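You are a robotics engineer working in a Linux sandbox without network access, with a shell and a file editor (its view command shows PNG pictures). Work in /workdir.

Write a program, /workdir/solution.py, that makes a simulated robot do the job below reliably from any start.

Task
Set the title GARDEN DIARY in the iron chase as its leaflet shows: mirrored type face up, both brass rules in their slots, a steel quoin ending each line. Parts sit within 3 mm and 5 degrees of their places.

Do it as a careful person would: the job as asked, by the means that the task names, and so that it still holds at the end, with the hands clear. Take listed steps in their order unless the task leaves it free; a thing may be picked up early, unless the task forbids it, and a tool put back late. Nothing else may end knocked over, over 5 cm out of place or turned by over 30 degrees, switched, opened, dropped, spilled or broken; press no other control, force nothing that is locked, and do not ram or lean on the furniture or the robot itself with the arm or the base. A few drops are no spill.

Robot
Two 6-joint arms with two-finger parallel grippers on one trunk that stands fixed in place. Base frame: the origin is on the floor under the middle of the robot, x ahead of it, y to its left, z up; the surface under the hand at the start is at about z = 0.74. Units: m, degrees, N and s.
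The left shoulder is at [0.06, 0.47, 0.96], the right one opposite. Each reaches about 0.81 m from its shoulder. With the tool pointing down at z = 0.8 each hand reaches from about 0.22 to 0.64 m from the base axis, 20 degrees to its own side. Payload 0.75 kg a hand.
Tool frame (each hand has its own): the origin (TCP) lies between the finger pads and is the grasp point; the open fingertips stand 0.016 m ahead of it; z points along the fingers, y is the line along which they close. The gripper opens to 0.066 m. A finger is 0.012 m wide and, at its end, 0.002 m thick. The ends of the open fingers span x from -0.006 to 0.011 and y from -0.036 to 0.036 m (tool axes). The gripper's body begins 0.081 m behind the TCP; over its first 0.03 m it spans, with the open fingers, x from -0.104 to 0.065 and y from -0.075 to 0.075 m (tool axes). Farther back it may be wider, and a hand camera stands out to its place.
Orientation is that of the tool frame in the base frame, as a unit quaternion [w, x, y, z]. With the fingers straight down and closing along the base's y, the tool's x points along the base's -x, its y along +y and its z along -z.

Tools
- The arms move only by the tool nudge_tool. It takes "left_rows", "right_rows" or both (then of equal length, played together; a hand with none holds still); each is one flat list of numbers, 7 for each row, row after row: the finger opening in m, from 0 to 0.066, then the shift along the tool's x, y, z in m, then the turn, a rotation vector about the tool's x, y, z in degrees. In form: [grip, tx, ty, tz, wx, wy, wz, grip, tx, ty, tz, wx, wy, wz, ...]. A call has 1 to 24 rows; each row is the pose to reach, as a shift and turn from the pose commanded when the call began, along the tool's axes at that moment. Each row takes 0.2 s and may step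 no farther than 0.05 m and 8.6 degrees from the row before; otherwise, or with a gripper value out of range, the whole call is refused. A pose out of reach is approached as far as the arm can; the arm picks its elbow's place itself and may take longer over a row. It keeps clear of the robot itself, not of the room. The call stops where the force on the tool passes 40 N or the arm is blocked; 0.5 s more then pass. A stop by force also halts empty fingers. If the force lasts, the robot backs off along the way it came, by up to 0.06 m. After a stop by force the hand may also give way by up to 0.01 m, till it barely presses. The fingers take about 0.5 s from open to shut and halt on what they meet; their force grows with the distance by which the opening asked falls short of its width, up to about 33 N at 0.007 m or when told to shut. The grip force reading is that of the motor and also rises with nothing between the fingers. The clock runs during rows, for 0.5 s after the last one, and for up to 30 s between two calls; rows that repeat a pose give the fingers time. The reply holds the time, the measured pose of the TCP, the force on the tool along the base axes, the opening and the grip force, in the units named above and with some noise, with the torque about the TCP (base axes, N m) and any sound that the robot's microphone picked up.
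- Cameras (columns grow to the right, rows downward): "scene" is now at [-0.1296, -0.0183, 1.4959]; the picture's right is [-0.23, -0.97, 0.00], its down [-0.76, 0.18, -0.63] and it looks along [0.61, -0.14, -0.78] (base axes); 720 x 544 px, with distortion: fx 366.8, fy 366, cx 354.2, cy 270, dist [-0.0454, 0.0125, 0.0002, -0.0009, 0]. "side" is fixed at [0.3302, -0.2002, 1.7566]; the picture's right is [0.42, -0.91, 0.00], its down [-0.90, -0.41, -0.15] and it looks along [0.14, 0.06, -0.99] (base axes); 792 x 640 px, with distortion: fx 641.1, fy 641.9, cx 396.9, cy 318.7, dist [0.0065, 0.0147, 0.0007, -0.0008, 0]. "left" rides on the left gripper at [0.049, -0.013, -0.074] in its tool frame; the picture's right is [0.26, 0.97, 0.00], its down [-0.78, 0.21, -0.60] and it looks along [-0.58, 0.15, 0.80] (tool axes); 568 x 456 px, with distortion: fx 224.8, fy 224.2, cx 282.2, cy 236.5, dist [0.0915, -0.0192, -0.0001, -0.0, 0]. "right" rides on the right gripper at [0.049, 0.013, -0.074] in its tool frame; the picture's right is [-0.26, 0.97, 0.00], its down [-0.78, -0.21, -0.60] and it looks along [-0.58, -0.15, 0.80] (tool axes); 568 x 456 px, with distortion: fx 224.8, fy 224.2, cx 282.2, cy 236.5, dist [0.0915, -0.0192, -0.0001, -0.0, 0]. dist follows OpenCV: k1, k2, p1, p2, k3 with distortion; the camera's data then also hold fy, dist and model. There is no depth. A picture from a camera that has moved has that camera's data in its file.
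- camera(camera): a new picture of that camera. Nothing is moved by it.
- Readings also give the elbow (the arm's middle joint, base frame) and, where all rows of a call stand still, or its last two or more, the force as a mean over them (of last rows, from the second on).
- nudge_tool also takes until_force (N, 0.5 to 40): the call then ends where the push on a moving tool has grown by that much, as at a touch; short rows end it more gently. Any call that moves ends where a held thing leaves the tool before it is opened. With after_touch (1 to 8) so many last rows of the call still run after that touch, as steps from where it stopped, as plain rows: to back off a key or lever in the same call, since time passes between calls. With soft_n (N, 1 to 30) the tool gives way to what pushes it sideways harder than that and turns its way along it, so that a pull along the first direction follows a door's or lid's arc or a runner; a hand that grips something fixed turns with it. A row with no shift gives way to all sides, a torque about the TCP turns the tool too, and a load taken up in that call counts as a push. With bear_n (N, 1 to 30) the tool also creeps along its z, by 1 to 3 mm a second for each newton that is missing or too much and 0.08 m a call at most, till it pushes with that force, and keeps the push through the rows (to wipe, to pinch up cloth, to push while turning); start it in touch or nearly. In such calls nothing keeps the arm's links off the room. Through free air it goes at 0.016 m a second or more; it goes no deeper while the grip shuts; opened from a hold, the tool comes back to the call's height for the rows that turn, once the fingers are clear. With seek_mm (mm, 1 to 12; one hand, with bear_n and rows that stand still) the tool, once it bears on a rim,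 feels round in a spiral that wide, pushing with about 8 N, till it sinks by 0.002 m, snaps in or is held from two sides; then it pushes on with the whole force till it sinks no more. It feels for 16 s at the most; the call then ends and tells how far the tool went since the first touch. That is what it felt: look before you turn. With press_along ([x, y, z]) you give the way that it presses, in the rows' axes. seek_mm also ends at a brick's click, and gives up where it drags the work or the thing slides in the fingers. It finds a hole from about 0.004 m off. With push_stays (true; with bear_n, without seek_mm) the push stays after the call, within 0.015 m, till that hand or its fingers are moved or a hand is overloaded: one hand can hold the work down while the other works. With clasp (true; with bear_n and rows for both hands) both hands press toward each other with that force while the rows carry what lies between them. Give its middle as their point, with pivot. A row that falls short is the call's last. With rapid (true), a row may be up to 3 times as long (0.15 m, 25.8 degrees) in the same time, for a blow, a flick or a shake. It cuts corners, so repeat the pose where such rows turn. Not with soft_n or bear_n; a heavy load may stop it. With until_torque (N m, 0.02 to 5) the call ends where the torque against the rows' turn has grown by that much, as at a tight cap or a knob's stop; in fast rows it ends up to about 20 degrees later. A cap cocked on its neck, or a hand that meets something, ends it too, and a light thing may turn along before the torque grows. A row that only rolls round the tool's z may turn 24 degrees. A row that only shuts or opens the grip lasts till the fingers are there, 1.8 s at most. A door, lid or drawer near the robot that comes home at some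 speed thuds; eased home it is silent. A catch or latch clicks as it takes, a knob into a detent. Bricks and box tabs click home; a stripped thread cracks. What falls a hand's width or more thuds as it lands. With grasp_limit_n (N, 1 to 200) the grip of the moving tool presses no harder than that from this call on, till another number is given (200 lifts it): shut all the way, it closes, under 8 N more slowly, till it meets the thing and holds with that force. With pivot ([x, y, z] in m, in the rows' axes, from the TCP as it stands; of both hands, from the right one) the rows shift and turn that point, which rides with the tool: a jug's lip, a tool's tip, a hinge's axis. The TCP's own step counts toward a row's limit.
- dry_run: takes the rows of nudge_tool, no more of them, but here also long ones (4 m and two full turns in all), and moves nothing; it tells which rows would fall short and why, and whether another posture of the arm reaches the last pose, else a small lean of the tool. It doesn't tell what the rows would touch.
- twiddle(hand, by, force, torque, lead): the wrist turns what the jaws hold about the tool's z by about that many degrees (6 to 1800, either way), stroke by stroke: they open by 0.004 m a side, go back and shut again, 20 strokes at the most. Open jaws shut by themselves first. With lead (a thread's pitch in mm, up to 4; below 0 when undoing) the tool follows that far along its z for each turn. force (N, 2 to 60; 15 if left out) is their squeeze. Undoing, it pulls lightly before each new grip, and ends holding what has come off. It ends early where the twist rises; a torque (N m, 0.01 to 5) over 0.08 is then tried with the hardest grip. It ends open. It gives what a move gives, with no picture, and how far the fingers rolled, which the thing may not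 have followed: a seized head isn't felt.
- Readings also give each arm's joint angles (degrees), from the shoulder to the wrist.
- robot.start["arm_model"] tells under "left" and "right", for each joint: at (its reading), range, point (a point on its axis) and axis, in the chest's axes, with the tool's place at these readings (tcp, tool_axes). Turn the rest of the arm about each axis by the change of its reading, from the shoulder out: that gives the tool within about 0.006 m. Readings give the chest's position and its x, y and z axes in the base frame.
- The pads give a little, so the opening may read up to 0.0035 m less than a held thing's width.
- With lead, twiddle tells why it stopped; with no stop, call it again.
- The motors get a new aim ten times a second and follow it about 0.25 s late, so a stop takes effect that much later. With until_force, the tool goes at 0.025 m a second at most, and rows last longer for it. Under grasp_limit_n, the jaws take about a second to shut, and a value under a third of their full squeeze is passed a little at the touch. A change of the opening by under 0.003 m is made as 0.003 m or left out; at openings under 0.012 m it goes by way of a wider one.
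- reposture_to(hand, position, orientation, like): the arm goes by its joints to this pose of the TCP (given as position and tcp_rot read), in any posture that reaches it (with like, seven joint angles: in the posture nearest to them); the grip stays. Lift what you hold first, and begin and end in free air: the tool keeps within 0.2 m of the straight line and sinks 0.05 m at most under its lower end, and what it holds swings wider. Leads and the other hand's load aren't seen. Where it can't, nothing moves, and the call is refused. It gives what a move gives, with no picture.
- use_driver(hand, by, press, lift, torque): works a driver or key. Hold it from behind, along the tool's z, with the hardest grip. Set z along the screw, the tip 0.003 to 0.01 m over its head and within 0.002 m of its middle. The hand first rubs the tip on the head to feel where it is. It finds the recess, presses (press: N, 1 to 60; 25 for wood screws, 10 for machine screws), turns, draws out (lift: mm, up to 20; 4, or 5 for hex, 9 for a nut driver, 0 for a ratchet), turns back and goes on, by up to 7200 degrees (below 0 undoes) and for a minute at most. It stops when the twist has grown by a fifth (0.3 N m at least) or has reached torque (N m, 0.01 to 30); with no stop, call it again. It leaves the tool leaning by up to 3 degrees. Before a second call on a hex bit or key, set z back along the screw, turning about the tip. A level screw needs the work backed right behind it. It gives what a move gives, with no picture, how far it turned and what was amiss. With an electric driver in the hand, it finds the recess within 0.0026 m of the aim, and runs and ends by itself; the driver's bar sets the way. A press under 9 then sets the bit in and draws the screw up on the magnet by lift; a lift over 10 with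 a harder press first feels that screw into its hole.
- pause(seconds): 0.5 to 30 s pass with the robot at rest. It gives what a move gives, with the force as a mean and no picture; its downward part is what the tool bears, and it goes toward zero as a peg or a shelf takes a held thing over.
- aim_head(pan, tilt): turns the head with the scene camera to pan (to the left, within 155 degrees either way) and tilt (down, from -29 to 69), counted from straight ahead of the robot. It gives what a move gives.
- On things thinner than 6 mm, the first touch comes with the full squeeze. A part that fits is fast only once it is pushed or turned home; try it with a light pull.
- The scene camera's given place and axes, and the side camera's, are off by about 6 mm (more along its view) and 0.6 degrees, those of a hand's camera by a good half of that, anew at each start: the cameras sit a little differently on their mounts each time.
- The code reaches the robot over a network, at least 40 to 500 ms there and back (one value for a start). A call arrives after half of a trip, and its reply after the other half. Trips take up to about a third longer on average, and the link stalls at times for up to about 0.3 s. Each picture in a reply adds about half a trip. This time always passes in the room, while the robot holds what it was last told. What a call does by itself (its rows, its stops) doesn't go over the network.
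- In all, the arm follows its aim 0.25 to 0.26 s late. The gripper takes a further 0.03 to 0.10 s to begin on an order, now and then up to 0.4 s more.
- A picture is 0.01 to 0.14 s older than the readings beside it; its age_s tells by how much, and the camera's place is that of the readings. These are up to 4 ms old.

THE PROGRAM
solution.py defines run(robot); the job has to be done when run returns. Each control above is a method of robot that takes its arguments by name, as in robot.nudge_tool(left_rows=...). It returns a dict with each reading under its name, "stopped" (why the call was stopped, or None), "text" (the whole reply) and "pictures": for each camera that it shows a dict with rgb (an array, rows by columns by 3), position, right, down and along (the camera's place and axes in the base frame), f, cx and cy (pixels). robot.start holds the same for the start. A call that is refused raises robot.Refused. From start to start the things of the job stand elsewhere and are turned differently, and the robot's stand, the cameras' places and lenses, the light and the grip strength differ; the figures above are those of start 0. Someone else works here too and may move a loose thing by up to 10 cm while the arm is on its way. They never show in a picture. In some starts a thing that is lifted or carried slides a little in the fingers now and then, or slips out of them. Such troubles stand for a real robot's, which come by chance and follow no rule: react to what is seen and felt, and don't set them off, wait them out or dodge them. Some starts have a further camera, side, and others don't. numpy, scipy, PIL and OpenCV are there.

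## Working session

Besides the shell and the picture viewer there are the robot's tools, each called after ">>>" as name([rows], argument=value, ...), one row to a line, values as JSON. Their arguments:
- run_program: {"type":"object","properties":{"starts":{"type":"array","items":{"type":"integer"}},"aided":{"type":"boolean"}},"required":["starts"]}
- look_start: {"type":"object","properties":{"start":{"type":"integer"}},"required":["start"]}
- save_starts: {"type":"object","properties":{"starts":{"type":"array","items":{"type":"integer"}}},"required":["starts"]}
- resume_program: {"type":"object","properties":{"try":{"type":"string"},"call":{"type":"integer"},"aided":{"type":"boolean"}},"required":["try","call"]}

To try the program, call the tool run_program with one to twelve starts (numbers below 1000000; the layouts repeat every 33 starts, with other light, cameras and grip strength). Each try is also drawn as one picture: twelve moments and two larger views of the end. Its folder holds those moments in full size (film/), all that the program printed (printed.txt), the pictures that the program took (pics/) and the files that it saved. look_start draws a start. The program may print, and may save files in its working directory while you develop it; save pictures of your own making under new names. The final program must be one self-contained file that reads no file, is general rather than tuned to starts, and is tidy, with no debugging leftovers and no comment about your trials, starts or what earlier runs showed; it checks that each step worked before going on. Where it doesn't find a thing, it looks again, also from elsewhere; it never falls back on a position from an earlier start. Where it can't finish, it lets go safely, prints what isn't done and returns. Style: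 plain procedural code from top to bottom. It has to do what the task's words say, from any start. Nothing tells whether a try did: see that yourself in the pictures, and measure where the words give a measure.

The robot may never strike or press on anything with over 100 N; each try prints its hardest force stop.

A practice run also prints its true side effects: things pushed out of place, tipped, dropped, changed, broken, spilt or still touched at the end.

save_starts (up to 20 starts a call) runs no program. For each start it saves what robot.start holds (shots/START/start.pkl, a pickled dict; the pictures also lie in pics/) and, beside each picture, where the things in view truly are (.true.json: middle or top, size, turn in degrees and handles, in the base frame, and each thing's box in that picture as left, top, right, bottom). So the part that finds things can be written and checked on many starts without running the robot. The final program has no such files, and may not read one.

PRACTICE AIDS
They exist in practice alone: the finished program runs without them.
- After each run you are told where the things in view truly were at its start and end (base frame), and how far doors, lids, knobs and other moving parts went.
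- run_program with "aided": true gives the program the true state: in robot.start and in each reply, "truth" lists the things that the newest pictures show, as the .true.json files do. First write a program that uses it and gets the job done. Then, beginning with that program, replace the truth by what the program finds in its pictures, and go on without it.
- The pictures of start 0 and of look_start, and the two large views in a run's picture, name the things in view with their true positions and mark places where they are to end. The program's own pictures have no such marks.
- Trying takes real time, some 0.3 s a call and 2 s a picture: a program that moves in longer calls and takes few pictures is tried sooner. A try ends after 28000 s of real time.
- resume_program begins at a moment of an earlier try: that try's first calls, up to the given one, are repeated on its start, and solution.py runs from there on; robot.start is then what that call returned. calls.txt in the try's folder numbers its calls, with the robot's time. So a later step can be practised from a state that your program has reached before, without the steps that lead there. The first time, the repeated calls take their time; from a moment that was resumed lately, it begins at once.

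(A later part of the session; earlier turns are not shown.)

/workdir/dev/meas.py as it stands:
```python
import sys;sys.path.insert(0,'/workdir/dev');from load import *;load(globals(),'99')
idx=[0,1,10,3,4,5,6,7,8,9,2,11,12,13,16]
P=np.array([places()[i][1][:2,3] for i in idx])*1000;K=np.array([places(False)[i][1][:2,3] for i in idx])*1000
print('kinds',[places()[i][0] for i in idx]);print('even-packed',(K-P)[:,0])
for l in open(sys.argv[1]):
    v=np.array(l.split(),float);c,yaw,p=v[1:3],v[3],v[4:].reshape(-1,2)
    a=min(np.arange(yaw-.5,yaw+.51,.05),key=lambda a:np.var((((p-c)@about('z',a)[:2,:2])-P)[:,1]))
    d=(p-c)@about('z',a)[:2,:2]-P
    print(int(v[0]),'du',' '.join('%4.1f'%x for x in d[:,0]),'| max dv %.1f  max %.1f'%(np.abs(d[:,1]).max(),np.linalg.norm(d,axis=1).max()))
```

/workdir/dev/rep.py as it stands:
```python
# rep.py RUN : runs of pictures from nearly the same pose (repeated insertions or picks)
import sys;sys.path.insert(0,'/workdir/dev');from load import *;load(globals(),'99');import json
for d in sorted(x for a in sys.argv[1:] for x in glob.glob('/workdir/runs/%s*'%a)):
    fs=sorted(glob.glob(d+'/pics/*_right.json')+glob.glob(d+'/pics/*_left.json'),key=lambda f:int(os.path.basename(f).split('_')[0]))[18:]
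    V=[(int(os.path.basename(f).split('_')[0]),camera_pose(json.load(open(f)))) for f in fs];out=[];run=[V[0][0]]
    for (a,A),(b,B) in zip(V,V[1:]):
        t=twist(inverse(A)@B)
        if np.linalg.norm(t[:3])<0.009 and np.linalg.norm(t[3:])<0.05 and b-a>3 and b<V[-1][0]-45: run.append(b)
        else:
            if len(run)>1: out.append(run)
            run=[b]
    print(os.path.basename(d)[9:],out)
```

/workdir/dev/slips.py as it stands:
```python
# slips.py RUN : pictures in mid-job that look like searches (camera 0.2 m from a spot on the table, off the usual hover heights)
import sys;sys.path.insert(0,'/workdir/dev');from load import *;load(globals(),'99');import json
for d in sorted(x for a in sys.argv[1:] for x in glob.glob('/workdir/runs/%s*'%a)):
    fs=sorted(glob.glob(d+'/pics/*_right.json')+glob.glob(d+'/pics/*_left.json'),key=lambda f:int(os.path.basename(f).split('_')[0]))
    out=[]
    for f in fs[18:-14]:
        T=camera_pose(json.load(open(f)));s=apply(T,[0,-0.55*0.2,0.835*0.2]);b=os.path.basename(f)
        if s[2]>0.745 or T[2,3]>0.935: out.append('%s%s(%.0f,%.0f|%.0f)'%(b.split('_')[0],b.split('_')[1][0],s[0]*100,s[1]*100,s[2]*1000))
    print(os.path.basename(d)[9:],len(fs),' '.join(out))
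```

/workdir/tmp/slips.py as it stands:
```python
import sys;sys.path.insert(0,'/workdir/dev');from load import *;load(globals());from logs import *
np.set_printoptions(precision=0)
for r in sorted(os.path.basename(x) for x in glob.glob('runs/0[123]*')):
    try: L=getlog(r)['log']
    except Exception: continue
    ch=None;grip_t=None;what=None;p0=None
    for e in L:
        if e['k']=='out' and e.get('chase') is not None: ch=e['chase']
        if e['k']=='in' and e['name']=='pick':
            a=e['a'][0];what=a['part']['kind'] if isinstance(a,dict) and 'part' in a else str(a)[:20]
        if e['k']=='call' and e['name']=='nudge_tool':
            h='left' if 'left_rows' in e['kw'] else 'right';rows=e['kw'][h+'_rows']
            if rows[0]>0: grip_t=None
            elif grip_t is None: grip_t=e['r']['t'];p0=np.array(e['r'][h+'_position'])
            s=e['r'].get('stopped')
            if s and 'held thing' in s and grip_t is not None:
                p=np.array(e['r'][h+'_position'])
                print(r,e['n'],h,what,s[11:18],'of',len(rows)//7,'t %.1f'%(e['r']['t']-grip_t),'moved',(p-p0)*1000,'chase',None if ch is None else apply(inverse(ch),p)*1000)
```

View /workdir/tmp/a.png

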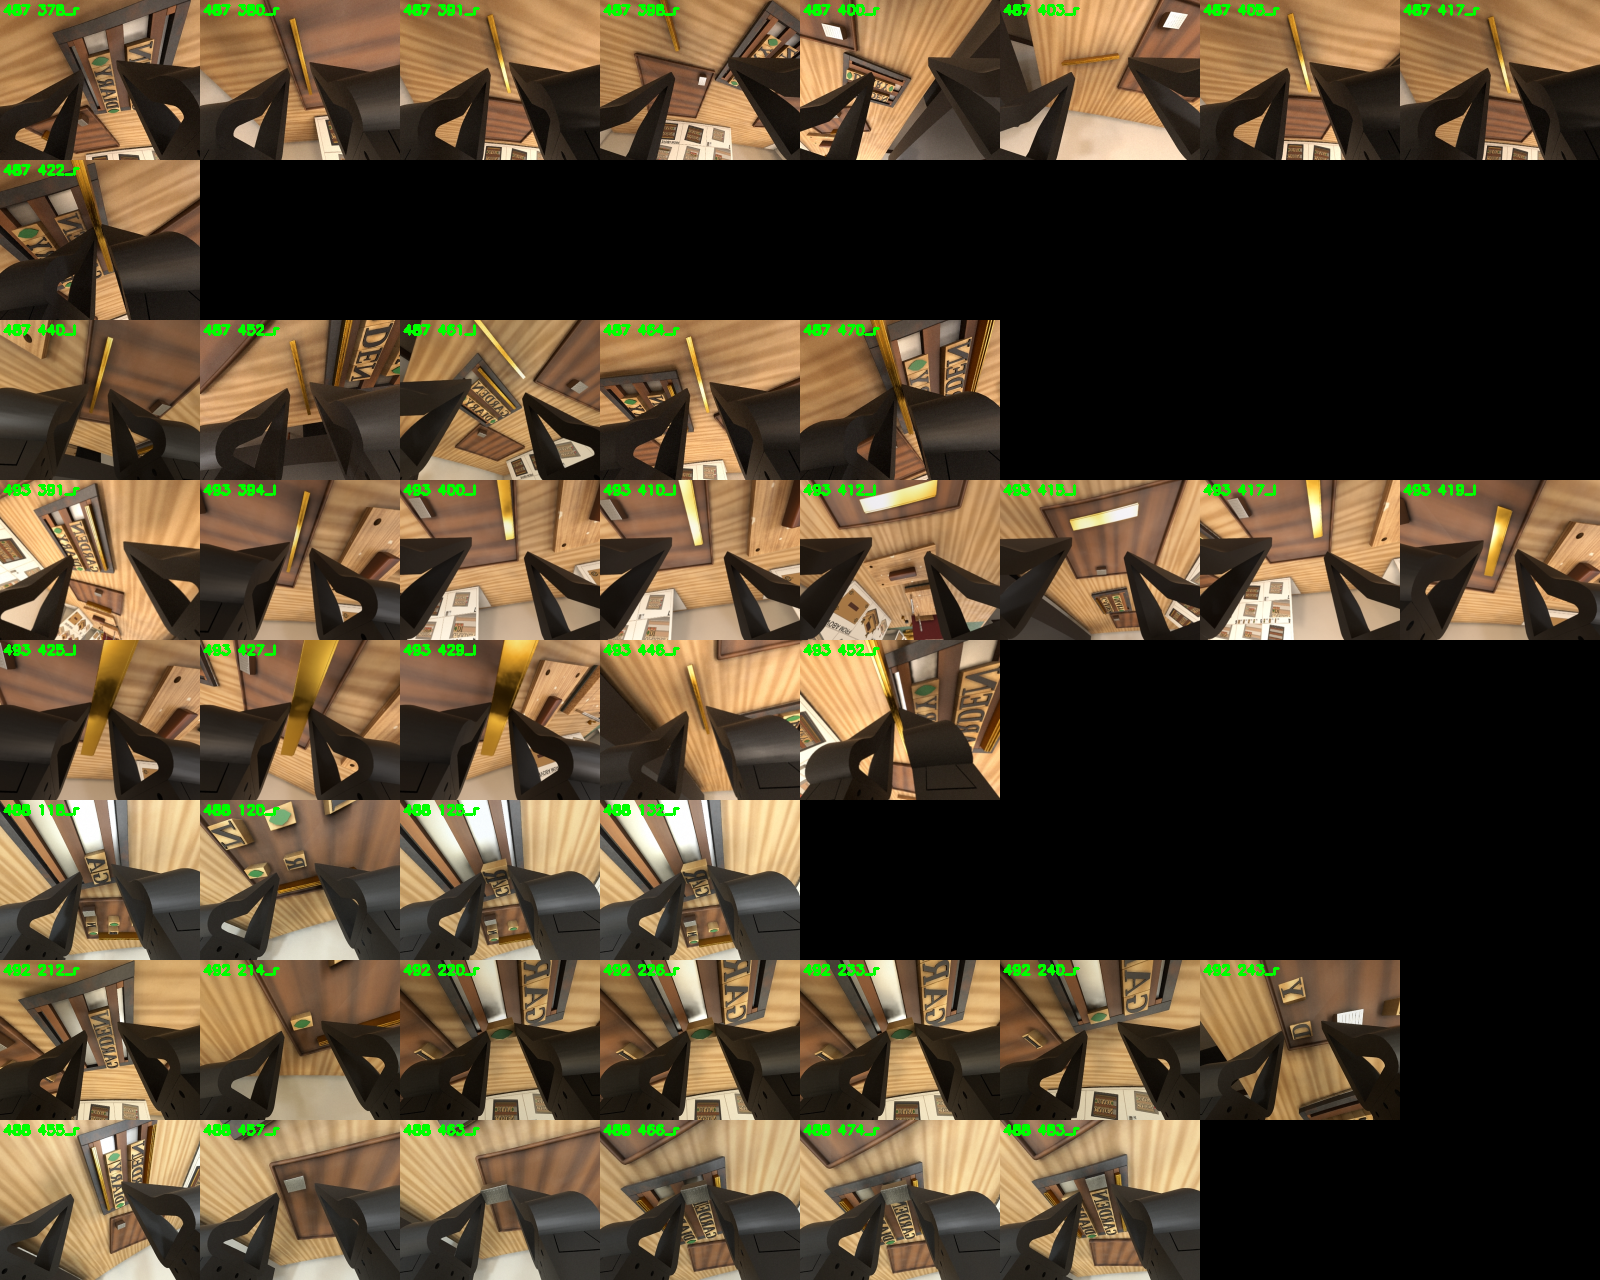

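```bash
cd /workdir; cmp solution.py tmp/final_078.py && echo same
```

```text
same
```

>>> run_program(starts=[472,496,497,498,499,500,501,502,503,504,505,506])

```text
start 472: the program ran to its end; ended at 1009 s after 505 calls; force stops 0; side effects: none; picture: runs/080_start472/film.png
truly, at the start (base frame, m): iron chase middle [0.529, -0.101, 0.748], turned -82.0 degrees; letter g type middle [0.574, 0.155, 0.756], turned -96.0 degrees; letter a type middle [0.467, -0.285, 0.756], turned -109.0 degrees; letter r type middle [0.64, 0.1, 0.756], turned -98.0 degrees; letter d type middle [0.521, -0.353, 0.756], turned -97.0 degrees; letter e type middle [0.507, 0.211, 0.756], turned -88.0 degrees; letter n type middle [0.388, -0.322, 0.756], turned -104.0 degrees; leaf ornament middle [0.376, -0.375, 0.756], turned -110.0 degrees; letter d type middle [0.505, 0.103, 0.756], turned -92.0 degrees; letter i type middle [0.533, -0.3, 0.756], turned -99.0 degrees; letter a type middle [0.575, 0.209, 0.756], turned -90.0 degrees; letter r type middle [0.442, -0.39, 0.756], turned -105.0 degrees; letter y type middle [0.506, 0.157, 0.756], turned -91.0 degrees; leaf ornament middle [0.454, -0.338, 0.756], turned -105.0 degrees; brass rule middle [0.452, -0.444, 0.756], turned -13.0 degrees; steel quoin middle [0.572, 0.101, 0.755], turned -96.0 degrees
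truly, at the end (base frame, m): iron chase middle [0.355, -0.114, 0.748], turned -86.0 degrees; letter g type middle [0.387, -0.182, 0.758], turned -86.0 degrees; letter a type middle [0.385, -0.156, 0.758], turned -86.0 degrees; letter r type middle [0.327, -0.107, 0.758], turned -86.0 degrees; letter d type middle [0.382, -0.111, 0.758], turned -86.0 degrees; letter e type middle [0.381, -0.09, 0.758], turned -86.0 degrees; letter n type middle [0.379, -0.065, 0.758], turned -86.0 degrees; leaf ornament middle [0.333, -0.189, 0.758], turned -86.0 degrees; letter d type middle [0.331, -0.169, 0.758], turned -86.0 degrees; letter i type middle [0.33, -0.151, 0.758], turned -86.0 degrees; letter a type middle [0.329, -0.131, 0.758], turned -86.0 degrees; letter r type middle [0.384, -0.132, 0.758], turned -86.0 degrees; letter y type middle [0.326, -0.084, 0.758], turned -86.0 degrees; leaf ornament middle [0.324, -0.064, 0.758], turned -86.0 degrees; brass rule middle [0.417, -0.109, 0.758], turned -86.0 degrees; steel quoin middle [0.323, -0.045, 0.757], turned -86.0 degrees
All parts are set.

start 496: the program ran to its end; ended at 1294 s after 621 calls; force stops 0; side effects: none; picture: runs/080_start496/film.png
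truly, at the start (base frame, m): iron chase middle [0.564, -0.157, 0.748], turned 4.0 degrees; letter g type middle [0.543, 0.108, 0.756], turned -95.0 degrees; letter a type middle [0.534, -0.334, 0.756], turned -95.0 degrees; letter r type middle [0.61, 0.053, 0.756], turned -97.0 degrees; letter d type middle [0.603, -0.387, 0.756], turned -84.0 degrees; letter e type middle [0.475, 0.163, 0.756], turned -87.0 degrees; letter n type middle [0.467, -0.389, 0.756], turned -90.0 degrees; leaf ornament middle [0.468, -0.443, 0.756], turned -96.0 degrees; letter d type middle [0.474, 0.055, 0.756], turned -91.0 degrees; letter i type middle [0.602, -0.333, 0.756], turned -85.0 degrees; letter a type middle [0.543, 0.162, 0.756], turned -89.0 degrees; letter r type middle [0.536, -0.442, 0.756], turned -91.0 degrees; letter y type middle [0.475, 0.109, 0.756], turned -90.0 degrees; leaf ornament middle [0.535, -0.388, 0.756], turned -91.0 degrees; brass rule middle [0.558, -0.492, 0.756], turned 1.0 degrees; steel quoin middle [0.542, 0.054, 0.755], turned -95.0 degrees
truly, at the end (base frame, m): iron chase middle [0.448, -0.202, 0.748], turned 1.0 degrees; letter g type middle [0.517, -0.173, 0.758], turned 1.0 degrees; letter a type middle [0.491, -0.173, 0.758], turned 1.0 degrees; letter r type middle [0.44, -0.229, 0.758], turned 1.0 degrees; letter d type middle [0.446, -0.174, 0.758], turned 1.0 degrees; letter e type middle [0.425, -0.175, 0.758], turned 1.0 degrees; letter n type middle [0.401, -0.175, 0.758], turned 1.0 degrees; leaf ornament middle [0.522, -0.227, 0.758], turned 1.0 degrees; letter d type middle [0.502, -0.228, 0.758], turned 1.0 degrees; letter i type middle [0.484, -0.228, 0.758], turned 1.0 degrees; letter a type middle [0.464, -0.229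, 0.758], turned 1.0 degrees; letter r type middle [0.468, -0.174, 0.758], turned 1.0 degrees; letter y type middle [0.418, -0.229, 0.758], turned 1.0 degrees; leaf ornament middle [0.398, -0.23, 0.758], turned 1.0 degrees; brass rule middle [0.447, -0.139, 0.758], turned -179.0 degrees; steel quoin middle [0.379, -0.23, 0.757], turned -179.0 degrees
All parts are set.

start 497: the program ran to its end; ended at 1041 s after 512 calls; force stops 0; side effects: none; picture: runs/080_start497/film.png
truly, at the start (base frame, m): iron chase middle [0.523, -0.114, 0.748], turned -90.0 degrees; letter g type middle [0.587, 0.14, 0.756], turned -95.0 degrees; letter a type middle [0.568, -0.304, 0.756], turned -96.0 degrees; letter r type middle [0.655, 0.086, 0.756], turned -97.0 degrees; letter d type middle [0.636, -0.358, 0.756], turned -85.0 degrees; letter e type middle [0.519, 0.194, 0.756], turned -86.0 degrees; letter n type middle [0.5, -0.358, 0.756], turned -91.0 degrees; leaf ornament middle [0.5, -0.412, 0.756], turned -97.0 degrees; letter d type middle [0.519, 0.086, 0.756], turned -90.0 degrees; letter i type middle [0.636, -0.304, 0.756], turned -86.0 degrees; letter a type middle [0.587, 0.194, 0.756], turned -88.0 degrees; letter r type middle [0.568, -0.412, 0.756], turned -92.0 degrees; letter y type middle [0.519, 0.14, 0.756], turned -90.0 degrees; leaf ornament middle [0.568, -0.358, 0.756], turned -92.0 degrees; brass rule middle [0.59, -0.462, 0.756], turned 0.0 degrees; steel quoin middle [0.587, 0.086, 0.755], turned -94.0 degrees
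truly, at the end (base frame, m): iron chase middle [0.414, -0.157, 0.748], turned -95.0 degrees; letter g type middle [0.435, -0.229, 0.758], turned -95.0 degrees; letter a type middle [0.437, -0.203, 0.758], turned -95.0 degrees; letter r type middle [0.388, -0.146, 0.758], turned -95.0 degrees; letter d type middle [0.441, -0.158, 0.758], turned -95.0 degrees; letter e type middle [0.443, -0.137, 0.758], turned -95.0 degrees; letter n type middle [0.445, -0.112, 0.758], turned -95.0 degrees; leaf ornament middle [0.381, -0.228, 0.758], turned -95.0 degrees; letter d type middle [0.382, -0.208, 0.758], turned -95.0 degrees; letter i type middle [0.384, -0.19, 0.758], turned -95.0 degrees; letter a type middle [0.386, -0.17, 0.758], turned -95.0 degrees; letter r type middle [0.439, -0.179, 0.758], turned -95.0 degrees; letter y type middle [0.389, -0.125, 0.758], turned -95.0 degrees; leaf ornament middle [0.391, -0.103, 0.758], turned -95.0 degrees; brass rule middle [0.476, -0.162, 0.758], turned -95.0 degrees; steel quoin middle [0.393, -0.084, 0.757], turned -95.0 degrees
All parts are set.

start 498: the program ran to its end; ended at 1077 s after 503 calls; force stops 0; side effects: none; picture: runs/080_start498/film.png
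truly, at the start (base frame, m): iron chase middle [0.652, -0.099, 0.748], turned -7.0 degrees; letter g type middle [0.494, 0.134, 0.756], turned -94.0 degrees; letter a type middle [0.573, -0.295, 0.756], turned -120.0 degrees; letter r type middle [0.563, 0.08, 0.756], turned -96.0 degrees; letter d type middle [0.613, -0.372, 0.756], turned -109.0 degrees; letter e type middle [0.426, 0.187, 0.756], turned -86.0 degrees; letter n type middle [0.489, -0.316, 0.756], turned -115.0 degrees; leaf ornament middle [0.467, -0.366, 0.756], turned -121.0 degrees; letter d type middle [0.427, 0.079, 0.756], turned -90.0 degrees; letter i type middle [0.635, -0.323, 0.756], turned -110.0 degrees; letter a type middle [0.494, 0.188, 0.756], turned -88.0 degrees; letter r type middle [0.529, -0.394, 0.756], turned -116.0 degrees; letter y type middle [0.426, 0.133, 0.756], turned -89.0 degrees; leaf ornament middle [0.551, -0.344, 0.756], turned -116.0 degrees; brass rule middle [0.529, -0.448, 0.756], turned -24.0 degrees; steel quoin middle [0.495, 0.08, 0.755], turned -93.0 degrees
truly, at the end (base frame, m): iron chase middle [0.391, -0.116, 0.748], turned -13.0 degrees; letter g type middle [0.465, -0.105, 0.758], turned -13.0 degrees; letter a type middle [0.44, -0.099, 0.758], turned -13.0 degrees; letter r type middle [0.377, -0.141, 0.758], turned -13.0 degrees; letter d type middle [0.396, -0.089, 0.758], turned -13.0 degrees; letter e type middle [0.376, -0.084, 0.758], turned -13.0 degrees; letter n type middle [0.354, -0.079, 0.758], turned -14.0 degrees; leaf ornament middle [0.456, -0.159, 0.758], turned -13.0 degrees; letter d type middle [0.437, -0.155, 0.758], turned -13.0 degrees; letter i type middle [0.419, -0.151, 0.758], turned -13.0 degrees; letter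 a type middle [0.4, -0.146, 0.758], turned -13.0 degrees; letter r type middle [0.417, -0.094, 0.758], turned -13.0 degrees; letter y type middle [0.354, -0.135, 0.758], turned -14.0 degrees; leaf ornament middle [0.335, -0.131, 0.758], turned -13.0 degrees; brass rule middle [0.406, -0.055, 0.758], turned -13.0 degrees; steel quoin middle [0.316, -0.126, 0.757], turned -13.0 degrees
All parts are set.

start 499: the program ran to its end; ended at 946 s after 473 calls; force stops 0; side effects: none; picture: runs/080_start499/film.png
truly, at the start (base frame, m): iron chase middle [0.503, -0.157, 0.748], turned -1.0 degrees; letter g type middle [0.463, 0.116, 0.756], turned -99.0 degrees; letter a type middle [0.469, -0.33, 0.756], turned -106.0 degrees; letter r type middle [0.526, 0.056, 0.756], turned -101.0 degrees; letter d type middle [0.526, -0.394, 0.756], turned -94.0 degrees; letter e type middle [0.4, 0.175, 0.756], turned -91.0 degrees; letter n type middle [0.392, -0.371, 0.756], turned -101.0 degrees; leaf ornament middle [0.383, -0.424, 0.756], turned -107.0 degrees; letter d type middle [0.391, 0.068, 0.756], turned -95.0 degrees; letter i type middle [0.536, -0.341, 0.756], turned -96.0 degrees; letter a type middle [0.467, 0.17, 0.756], turned -93.0 degrees; letter r type middle [0.45, -0.436, 0.756], turned -102.0 degrees; letter y type middle [0.395, 0.121, 0.756], turned -95.0 degrees; leaf ornament middle [0.459, -0.383, 0.756], turned -102.0 degrees; brass rule middle [0.463, -0.489, 0.756], turned -10.0 degrees; steel quoin middle [0.459, 0.062, 0.755], turned -99.0 degrees
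truly, at the end (base frame, m): iron chase middle [0.432, -0.183, 0.748], turned -4.0 degrees; letter g type middle [0.504, -0.161, 0.758], turned -4.0 degrees; letter a type middle [0.478, -0.159, 0.758], turned -4.0 degrees; letter r type middle [0.422, -0.21, 0.758], turned -4.0 degrees; letter d type middle [0.433, -0.156, 0.758], turned -4.0 degrees; letter e type middle [0.412, -0.154, 0.758], turned -4.0 degrees; letter n type middle [0.388, -0.153, 0.758], turned -4.0 degrees; leaf ornament middle [0.504, -0.215, 0.758], turned -4.0 degrees; letter d type middle [0.484, -0.214, 0.758], turned -4.0 degrees; letter i type middle [0.466, -0.213, 0.758], turned -4.0 degrees; letter a type middle [0.445, -0.211, 0.758], turned -4.0 degrees; letter r type middle [0.454, -0.157, 0.758], turned -4.0 degrees; letter y type middle [0.399, -0.208, 0.758], turned -4.0 degrees; leaf ornament middle [0.379, -0.207, 0.758], turned -4.0 degrees; brass rule middle [0.437, -0.121, 0.758], turned -4.0 degrees; steel quoin middle [0.36, -0.206, 0.757], turned -4.0 degrees
All parts are set.

start 500: the program ran to its end; ended at 1295 s after 606 calls; force stops 3, the hardest at 40 N; side effects: none; picture: runs/080_start500/film.png
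truly, at the start (base frame, m): iron chase middle [0.521, -0.163, 0.748], turned -91.0 degrees; letter g type middle [0.447, 0.08, 0.756], turned -76.0 degrees; letter a type middle [0.393, -0.344, 0.756], turned -88.0 degrees; letter r type middle [0.529, 0.051, 0.756], turned -78.0 degrees; letter d type middle [0.467, -0.389, 0.756], turned -77.0 degrees; letter e type middle [0.365, 0.109, 0.756], turned -67.0 degrees; letter n type middle [0.333, -0.406, 0.756], turned -84.0 degrees; leaf ornament middle [0.339, -0.46, 0.756], turned -89.0 degrees; letter d type middle [0.4, 0.007, 0.756], turned -71.0 degrees; letter i type middle [0.461, -0.336, 0.756], turned -78.0 degrees; letter a type middle [0.429, 0.131, 0.756], turned -69.0 degrees; letter r type middle [0.407, -0.451, 0.756], turned -84.0 degrees; letter y type middle [0.383, 0.058, 0.756], turned -71.0 degrees; leaf ornament middle [0.4, -0.398, 0.756], turned -84.0 degrees; brass rule middle [0.435, -0.498, 0.756], turned 7.0 degrees; steel quoin middle [0.465, 0.029, 0.755], turned -75.0 degrees
truly, at the end (base frame, m): iron chase middle [0.428, -0.186, 0.748], turned -94.0 degrees; letter g type middle [0.45, -0.258, 0.758], turned -94.0 degrees; letter a type middle [0.452, -0.232, 0.758], turned -94.0 degrees; letter r type middle [0.402, -0.176, 0.758], turned -94.0 degrees; letter d type middle [0.455, -0.187, 0.758], turned -94.0 degrees; letter e type middle [0.457, -0.166, 0.758], turned -94.0 degrees; letter n type middle [0.459, -0.142, 0.758], turned -94.0 degrees; leaf ornament middle [0.395, -0.258, 0.758], turned -94.0 degrees; letter d type middle [0.397, -0.238, 0.758], turned -94.0 degrees; letter i type middle [0.398, -0.22, 0.758], turned -94.0 degrees; letter a type middle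 [0.4, -0.199, 0.758], turned -94.0 degrees; letter r type middle [0.454, -0.208, 0.758], turned -94.0 degrees; letter y type middle [0.403, -0.155, 0.758], turned -94.0 degrees; leaf ornament middle [0.405, -0.133, 0.758], turned -94.0 degrees; brass rule middle [0.49, -0.19, 0.758], turned 86.0 degrees; steel quoin middle [0.406, -0.113, 0.757], turned -94.0 degrees
All parts are set.

start 501: the program ran to its end; ended at 1193 s after 496 calls; force stops 0; side effects: none; picture: runs/080_start501/film.png
truly, at the start (base frame, m): iron chase middle [0.533, -0.087, 0.748], turned -91.0 degrees; letter g type middle [0.45, 0.123, 0.756], turned -91.0 degrees; letter a type middle [0.53, -0.303, 0.756], turned -99.0 degrees; letter r type middle [0.521, 0.074, 0.756], turned -93.0 degrees; letter d type middle [0.595, -0.361, 0.756], turned -88.0 degrees; letter e type middle [0.378, 0.173, 0.756], turned -83.0 degrees; letter n type middle [0.459, -0.353, 0.756], turned -94.0 degrees; leaf ornament middle [0.456, -0.407, 0.756], turned -100.0 degrees; letter d type middle [0.385, 0.065, 0.756], turned -87.0 degrees; letter i type middle [0.598, -0.307, 0.756], turned -89.0 degrees; letter a type middle [0.446, 0.177, 0.756], turned -85.0 degrees; letter r type middle [0.524, -0.411, 0.756], turned -95.0 degrees; letter y type middle [0.382, 0.119, 0.756], turned -86.0 degrees; leaf ornament middle [0.527, -0.357, 0.756], turned -95.0 degrees; brass rule middle [0.543, -0.462, 0.756], turned -3.0 degrees; steel quoin middle [0.453, 0.069, 0.755], turned -91.0 degrees
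truly, at the end (base frame, m): iron chase middle [0.41, -0.14, 0.748], turned -96.0 degrees; letter g type middle [0.429, -0.212, 0.758], turned -96.0 degrees; letter a type middle [0.432, -0.186, 0.758], turned -96.0 degrees; letter r type middle [0.384, -0.128, 0.758], turned -96.0 degrees; letter d type middle [0.437, -0.141, 0.758], turned -96.0 degrees; letter e type middle [0.439, -0.121, 0.758], turned -96.0 degrees; letter n type middle [0.442, -0.096, 0.758], turned -97.0 degrees; leaf ornament middle [0.374, -0.21, 0.758], turned -96.0 degrees; letter d type middle [0.377, -0.19, 0.758], turned -96.0 degrees; letter i type middle [0.378, -0.172, 0.758], turned -96.0 degrees; letter a type middle [0.381, -0.152, 0.758], turned -96.0 degrees; letter r type middle [0.435, -0.163, 0.758], turned -96.0 degrees; letter y type middle [0.386, -0.105, 0.758], turned -96.0 degrees; leaf ornament middle [0.388, -0.085, 0.758], turned -97.0 degrees; brass rule middle [0.472, -0.146, 0.758], turned -96.0 degrees; steel quoin middle [0.39, -0.066, 0.757], turned -96.0 degrees
All parts are set.

start 502: the program ran to its end; ended at 1249 s after 544 calls; force stops 0; side effects: none; picture: runs/080_start502/film.png
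truly, at the start (base frame, m): iron chase middle [0.489, -0.098, 0.748], turned -96.0 degrees; letter g type middle [0.522, 0.148, 0.756], turned -104.0 degrees; letter a type middle [0.456, -0.285, 0.756], turned -112.0 degrees; letter r type middle [0.58, 0.083, 0.756], turned -106.0 degrees; letter d type middle [0.505, -0.356, 0.756], turned -101.0 degrees; letter e type middle [0.464, 0.212, 0.756], turned -96.0 degrees; letter n type middle [0.375, -0.318, 0.756], turned -108.0 degrees; leaf ornament middle [0.36, -0.369, 0.756], turned -113.0 degrees; letter d type middle [0.446, 0.106, 0.756], turned -100.0 degrees; letter i type middle [0.521, -0.304, 0.756], turned -102.0 degrees; letter a type middle [0.531, 0.201, 0.756], turned -98.0 degrees; letter r type middle [0.425, -0.389, 0.756], turned -108.0 degrees; letter y type middle [0.455, 0.159, 0.756], turned -100.0 degrees; leaf ornament middle [0.44, -0.337, 0.756], turned -108.0 degrees; brass rule middle [0.432, -0.443, 0.756], turned -16.0 degrees; steel quoin middle [0.513, 0.094, 0.755], turned -104.0 degrees
truly, at the end (base frame, m): iron chase middle [0.352, -0.109, 0.748], turned -101.0 degrees; letter g type middle [0.366, -0.183, 0.758], turned -101.0 degrees; letter a type middle [0.371, -0.157, 0.758], turned -101.0 degrees; letter r type middle [0.327, -0.095, 0.758], turned -101.0 degrees; letter d type middle [0.379, -0.113, 0.758], turned -101.0 degrees; letter e type middle [0.383, -0.092, 0.758], turned -101.0 degrees; letter n type middle [0.388, -0.068, 0.758], turned -101.0 degrees; leaf ornament middle [0.311, -0.176, 0.758], turned -101.0 degrees; letter d type middle [0.315, -0.156, 0.758], turned -101.0 degrees; letter i type middle [0.319, -0.139, 0.758], turned -101.0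 degrees; letter a type middle [0.322, -0.119, 0.758], turned -101.0 degrees; letter r type middle [0.375, -0.134, 0.758], turned -101.0 degrees; letter y type middle [0.331, -0.072, 0.758], turned -101.0 degrees; leaf ornament middle [0.335, -0.053, 0.758], turned -101.0 degrees; brass rule middle [0.414, -0.12, 0.758], turned -101.0 degrees; steel quoin middle [0.339, -0.034, 0.757], turned -101.0 degrees
All parts are set.

start 503: the program ran to its end; ended at 1287 s after 530 calls; force stops 0; side effects: none; picture: runs/080_start503/film.png
truly, at the start (base frame, m): iron chase middle [0.399, -0.153, 0.748], turned -179.0 degrees; letter g type middle [0.445, 0.104, 0.756], turned -96.0 degrees; letter a type middle [0.393, -0.381, 0.756], turned -71.0 degrees; letter r type middle [0.512, 0.049, 0.756], turned -98.0 degrees; letter d type middle [0.477, -0.401, 0.756], turned -60.0 degrees; letter e type middle [0.379, 0.16, 0.756], turned -88.0 degrees; letter n type middle [0.354, -0.458, 0.756], turned -66.0 degrees; leaf ornament middle [0.376, -0.507, 0.756], turned -72.0 degrees; letter d type middle [0.376, 0.052, 0.756], turned -92.0 degrees; letter i type middle [0.455, -0.352, 0.756], turned -61.0 degrees; letter a type middle [0.447, 0.158, 0.756], turned -90.0 degrees; letter r type middle [0.438, -0.479, 0.756], turned -67.0 degrees; letter y type middle [0.377, 0.106, 0.756], turned -91.0 degrees; leaf ornament middle [0.415, -0.43, 0.756], turned -67.0 degrees; brass rule middle [0.479, -0.515, 0.756], turned 25.0 degrees; steel quoin middle [0.444, 0.05, 0.755], turned -96.0 degrees
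truly, at the end (base frame, m): iron chase middle [0.397, -0.155, 0.748], turned -178.0 degrees; letter g type middle [0.328, -0.184, 0.758], turned -178.0 degrees; letter a type middle [0.354, -0.183, 0.758], turned -178.0 degrees; letter r type middle [0.404, -0.127, 0.758], turned -178.0 degrees; letter d type middle [0.399, -0.182, 0.758], turned -178.0 degrees; letter e type middle [0.42, -0.181, 0.758], turned -178.0 degrees; letter n type middle [0.444, -0.18, 0.758], turned -178.0 degrees; leaf ornament middle [0.322, -0.129, 0.758], turned -178.0 degrees; letter d type middle [0.342, -0.129, 0.758], turned -178.0 degrees; letter i type middle [0.36, -0.128, 0.758], turned -178.0 degrees; letter a type middle [0.381, -0.128, 0.758], turned -178.0 degrees; letter r type middle [0.377, -0.182, 0.758], turned -178.0 degrees; letter y type middle [0.425, -0.126, 0.758], turned -178.0 degrees; leaf ornament middle [0.447, -0.126, 0.758], turned -178.0 degrees; brass rule middle [0.399, -0.217, 0.758], turned 2.0 degrees; steel quoin middle [0.467, -0.125, 0.757], turned -178.0 degrees
All parts are set.

start 504: the program ran to its end; ended at 971 s after 458 calls; force stops 0; side effects: none; picture: runs/080_start504/film.png
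truly, at the start (base frame, m): iron chase middle [0.482, -0.147, 0.748], turned -95.0 degrees; letter g type middle [0.477, 0.11, 0.756], turned -97.0 degrees; letter a type middle [0.456, -0.345, 0.756], turned -112.0 degrees; letter r type middle [0.543, 0.054, 0.756], turned -99.0 degrees; letter d type middle [0.506, -0.416, 0.756], turned -101.0 degrees; letter e type middle [0.411, 0.167, 0.756], turned -88.0 degrees; letter n type middle [0.376, -0.377, 0.756], turned -108.0 degrees; leaf ornament middle [0.36, -0.429, 0.756], turned -113.0 degrees; letter d type middle [0.407, 0.059, 0.756], turned -92.0 degrees; letter i type middle [0.522, -0.364, 0.756], turned -102.0 degrees; letter a type middle [0.479, 0.164, 0.756], turned -90.0 degrees; letter r type middle [0.426, -0.448, 0.756], turned -108.0 degrees; letter y type middle [0.409, 0.113, 0.756], turned -92.0 degrees; leaf ornament middle [0.441, -0.397, 0.756], turned -108.0 degrees; brass rule middle [0.433, -0.503, 0.756], turned -16.0 degrees; steel quoin middle [0.475, 0.056, 0.755], turned -96.0 degrees
truly, at the end (base frame, m): iron chase middle [0.437, -0.17, 0.748], turned -99.0 degrees; letter g type middle [0.454, -0.243, 0.758], turned -99.0 degrees; letter a type middle [0.458, -0.218, 0.758], turned -99.0 degrees; letter r type middle [0.412, -0.158, 0.758], turned -99.0 degrees; letter d type middle [0.465, -0.173, 0.758], turned -99.0 degrees; letter e type middle [0.468, -0.152, 0.758], turned -99.0 degrees; letter n type middle [0.472, -0.128, 0.758], turned -99.0 degrees; leaf ornament middle [0.399, -0.239, 0.758], turned -99.0 degrees; letter d type middle [0.402, -0.219, 0.758], turned -99.0 degrees; letter i type middle [0.405, -0.201, 0.758], turned -99.0 degrees; letter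 a type middle [0.408, -0.181, 0.758], turned -99.0 degrees; letter r type middle [0.461, -0.194, 0.758], turned -99.0 degrees; letter y type middle [0.415, -0.137, 0.758], turned -99.0 degrees; leaf ornament middle [0.418, -0.115, 0.758], turned -99.0 degrees; brass rule middle [0.499, -0.179, 0.758], turned -99.0 degrees; steel quoin middle [0.421, -0.096, 0.757], turned -99.0 degrees
All parts are set.

start 505: the program ran to its end; ended at 1246 s after 560 calls; force stops 5, the hardest at 40 N; side effects: none; picture: runs/080_start505/film.png
truly, at the start (base frame, m): iron chase middle [0.529, -0.101, 0.748], turned -82.0 degrees; letter g type middle [0.574, 0.155, 0.756], turned -96.0 degrees; letter a type middle [0.467, -0.285, 0.756], turned -109.0 degrees; letter r type middle [0.64, 0.1, 0.756], turned -98.0 degrees; letter d type middle [0.521, -0.353, 0.756], turned -97.0 degrees; letter e type middle [0.507, 0.211, 0.756], turned -88.0 degrees; letter n type middle [0.388, -0.322, 0.756], turned -104.0 degrees; leaf ornament middle [0.376, -0.375, 0.756], turned -110.0 degrees; letter d type middle [0.505, 0.103, 0.756], turned -92.0 degrees; letter i type middle [0.533, -0.3, 0.756], turned -99.0 degrees; letter a type middle [0.575, 0.209, 0.756], turned -90.0 degrees; letter r type middle [0.442, -0.39, 0.756], turned -105.0 degrees; letter y type middle [0.506, 0.157, 0.756], turned -91.0 degrees; leaf ornament middle [0.454, -0.338, 0.756], turned -105.0 degrees; brass rule middle [0.452, -0.444, 0.756], turned -13.0 degrees; steel quoin middle [0.572, 0.101, 0.755], turned -96.0 degrees
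truly, at the end (base frame, m): iron chase middle [0.367, -0.113, 0.748], turned -84.0 degrees; letter g type middle [0.401, -0.179, 0.758], turned -84.0 degrees; letter a type middle [0.398, -0.154, 0.758], turned -84.0 degrees; letter r type middle [0.339, -0.107, 0.758], turned -84.0 degrees; letter d type middle [0.394, -0.109, 0.758], turned -84.0 degrees; letter e type middle [0.392, -0.088, 0.758], turned -84.0 degrees; letter n type middle [0.39, -0.063, 0.758], turned -84.0 degrees; leaf ornament middle [0.347, -0.188, 0.758], turned -84.0 degrees; letter d type middle [0.345, -0.168, 0.758], turned -84.0 degrees; letter i type middle [0.343, -0.151, 0.758], turned -84.0 degrees; letter a type middle [0.341, -0.13, 0.758], turned -84.0 degrees; letter r type middle [0.396, -0.13, 0.758], turned -84.0 degrees; letter y type middle [0.337, -0.083, 0.758], turned -84.0 degrees; leaf ornament middle [0.335, -0.064, 0.758], turned -84.0 degrees; brass rule middle [0.429, -0.106, 0.758], turned -84.0 degrees; steel quoin middle [0.333, -0.044, 0.757], turned -84.0 degrees
All parts are set.

start 506: the program ran to its end; ended at 1371 s after 676 calls; force stops 0; side effects: none; picture: runs/080_start506/film.png
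truly, at the start (base frame, m): iron chase middle [0.386, -0.103, 0.748], turned -169.0 degrees; letter g type middle [0.509, 0.141, 0.756], turned -97.0 degrees; letter a type middle [0.457, -0.291, 0.756], turned -85.0 degrees; letter r type middle [0.575, 0.085, 0.756], turned -99.0 degrees; letter d type middle [0.534, -0.332, 0.756], turned -74.0 degrees; letter e type middle [0.443, 0.198, 0.756], turned -88.0 degrees; letter n type middle [0.4, -0.357, 0.756], turned -81.0 degrees; leaf ornament middle [0.41, -0.41, 0.756], turned -86.0 degrees; letter d type middle [0.439, 0.09, 0.756], turned -92.0 degrees; letter i type middle [0.524, -0.279, 0.756], turned -75.0 degrees; letter a type middle [0.511, 0.195, 0.756], turned -90.0 degrees; letter r type middle [0.477, -0.398, 0.756], turned -81.0 degrees; letter y type middle [0.441, 0.144, 0.756], turned -92.0 degrees; leaf ornament middle [0.467, -0.344, 0.756], turned -81.0 degrees; brass rule middle [0.507, -0.443, 0.756], turned 10.0 degrees; steel quoin middle [0.507, 0.088, 0.755], turned -96.0 degrees
truly, at the end (base frame, m): iron chase middle [0.387, -0.102, 0.748], turned -170.0 degrees; letter g type middle [0.323, -0.141, 0.758], turned -170.0 degrees; letter a type middle [0.348, -0.136, 0.758], turned -170.0 degrees; letter r type middle [0.391, -0.074, 0.758], turned -170.0 degrees; letter d type middle [0.393, -0.129, 0.758], turned -170.0 degrees; letter e type middle [0.413, -0.125, 0.758], turned -170.0 degrees; letter n type middle [0.438, -0.12, 0.758], turned -170.0 degrees; leaf ornament middle [0.31, -0.088, 0.758], turned -170.0 degrees; letter d type middle [0.329, -0.085, 0.758], turned -170.0 degrees; letter i type middle [0.347, -0.081, 0.758], turned -170.0 degrees; letter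 a type middle [0.367, -0.078, 0.758], turned -170.0 degrees; letter r type middle [0.372, -0.132, 0.758], turned -170.0 degrees; letter y type middle [0.413, -0.069, 0.758], turned -170.0 degrees; leaf ornament middle [0.433, -0.066, 0.758], turned -170.0 degrees; brass rule middle [0.398, -0.163, 0.758], turned 10.0 degrees; steel quoin middle [0.452, -0.062, 0.757], turned -170.0 degrees
All parts are set.
```

```bash
cd /workdir && export OPENBLAS_NUM_THREADS=1; cat > tmp/end080.txt <<'EOF'
472 355 -114 -86 387 -182 385 -156 327 -107 382 -111 381 -90 379 -65 333 -189 331 -169 330 -151 329 -131 384 -132 326 -84 324 -64 417 -109 323 -45
496 448 -202 1 517 -173 491 -173 440 -229 446 -174 425 -175 401 -175 522 -227 502 -228 484 -228 464 -229 468 -174 418 -229 398 -230 447 -139 379 -230
497 414 -157 -95 435 -229 437 -203 388 -146 441 -158 443 -137 445 -112 381 -228 382 -208 384 -190 386 -170 439 -179 389 -125 391 -103 476 -162 393 -84
498 391 -116 -13 465 -105 440 -99 377 -141 396 -89 376 -84 354 -79 456 -159 437 -155 419 -151 400 -146 417 -94 354 -135 335 -131 406 -55 316 -126
499 432 -183 -4 504 -161 478 -159 422 -210 433 -156 412 -154 388 -153 504 -215 484 -214 466 -213 445 -211 454 -157 399 -208 379 -207 437 -121 360 -206
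500 428 -186 -94 450 -258 452 -232 402 -176 455 -187 457 -166 459 -142 395 -258 397 -238 398 -220 400 -199 454 -208 403 -155 405 -133 490 -190 406 -113
501 410 -140 -96 429 -212 432 -186 384 -128 437 -141 439 -121 442 -96 374 -210 377 -190 378 -172 381 -152 435 -163 386 -105 388 -85 472 -146 390 -66
502 352 -109 -101 366 -183 371 -157 327 -95 379 -113 383 -92 388 -68 311 -176 315 -156 319 -139 322 -119 375 -134 331 -72 335 -53 414 -120 339 -34
503 397 -155 -178 328 -184 354 -183 404 -127 399 -182 420 -181 444 -180 322 -129 342 -129 360 -128 381 -128 377 -182 425 -126 447 -126 399 -217 467 -125
504 437 -170 -99 454 -243 458 -218 412 -158 465 -173 468 -152 472 -128 399 -239 402 -219 405 -201 408 -181 461 -194 415 -137 418 -115 499 -179 421 -96
505 367 -113 -84 401 -179 398 -154 339 -107 394 -109 392 -88 390 -63 347 -188 345 -168 343 -151 341 -130 396 -130 337 -83 335 -64 429 -106 333 -44
506 387 -102 -170 323 -141 348 -136 391 -74 393 -129 413 -125 438 -120 310 -88 329 -85 347 -81 367 -78 372 -132 413 -69 433 -66 398 -163 452 -62
EOF
python dev/meas.py tmp/end080.txt | sed 's/du.*|//' | tail -12; python dev/endp.py tmp/end080.txt 080; python dev/slips.py 080 | sed 's/|[0-9]*//g'; python dev/rep.py 080
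```

```text
472  max dv 0.5  max 1.5
496  max dv 1.0  max 1.7
497  max dv 0.7  max 1.5
498  max dv 0.5  max 2.2
499  max dv 0.6  max 1.9
500  max dv 0.7  max 2.2
501  max dv 0.9  max 1.7
502  max dv 0.7  max 1.5
503  max dv 1.0  max 2.4
504  max dv 0.9  max 2.2
505  max dv 0.5  max 1.6
506  max dv 0.9  max 2.2
472 107 068r(35,-10)
496 121 067r(45,-20) 507r(28,-3)
497 104 065r(41,-16)
498 107 078r(38,-12) 221r(38,-12) 407r(35,-2) 441r(32,-14)
499 106 064r(43,-19) 203r(43,-19)
500 119 064r(42,-19) 463r(42,-19) 475r(41,-19) 536r(41,-19)
501 104 067r(41,-16)
502 112 055r(52,-38) 057r(47,-38) 060r(48,-32) 062r(45,-42) 065r(44,9) 067r(49,-11) 085r(35,-12)
503 113 399r(40,-15) 414r(40,-15) 430r(40,-15) 448r(40,-15) 460r(40,-16)
504 102 063r(43,-17)
505 112 068r(36,-9) 476r(36,-10)
506 135 449r(38,-10) 477r(39,-30) 511r(29,-25) 593r(29,-25)
472 []
496 [[90, 97]]
497 []
498 []
499 []
500 [[174, 181], [404, 413, 423, 436, 446], [478, 487, 497, 509, 519]]
501 []
502 [[166, 172]]
503 [[418, 427]]
504 []
505 [[420, 430, 441, 449, 460]]
506 []
```

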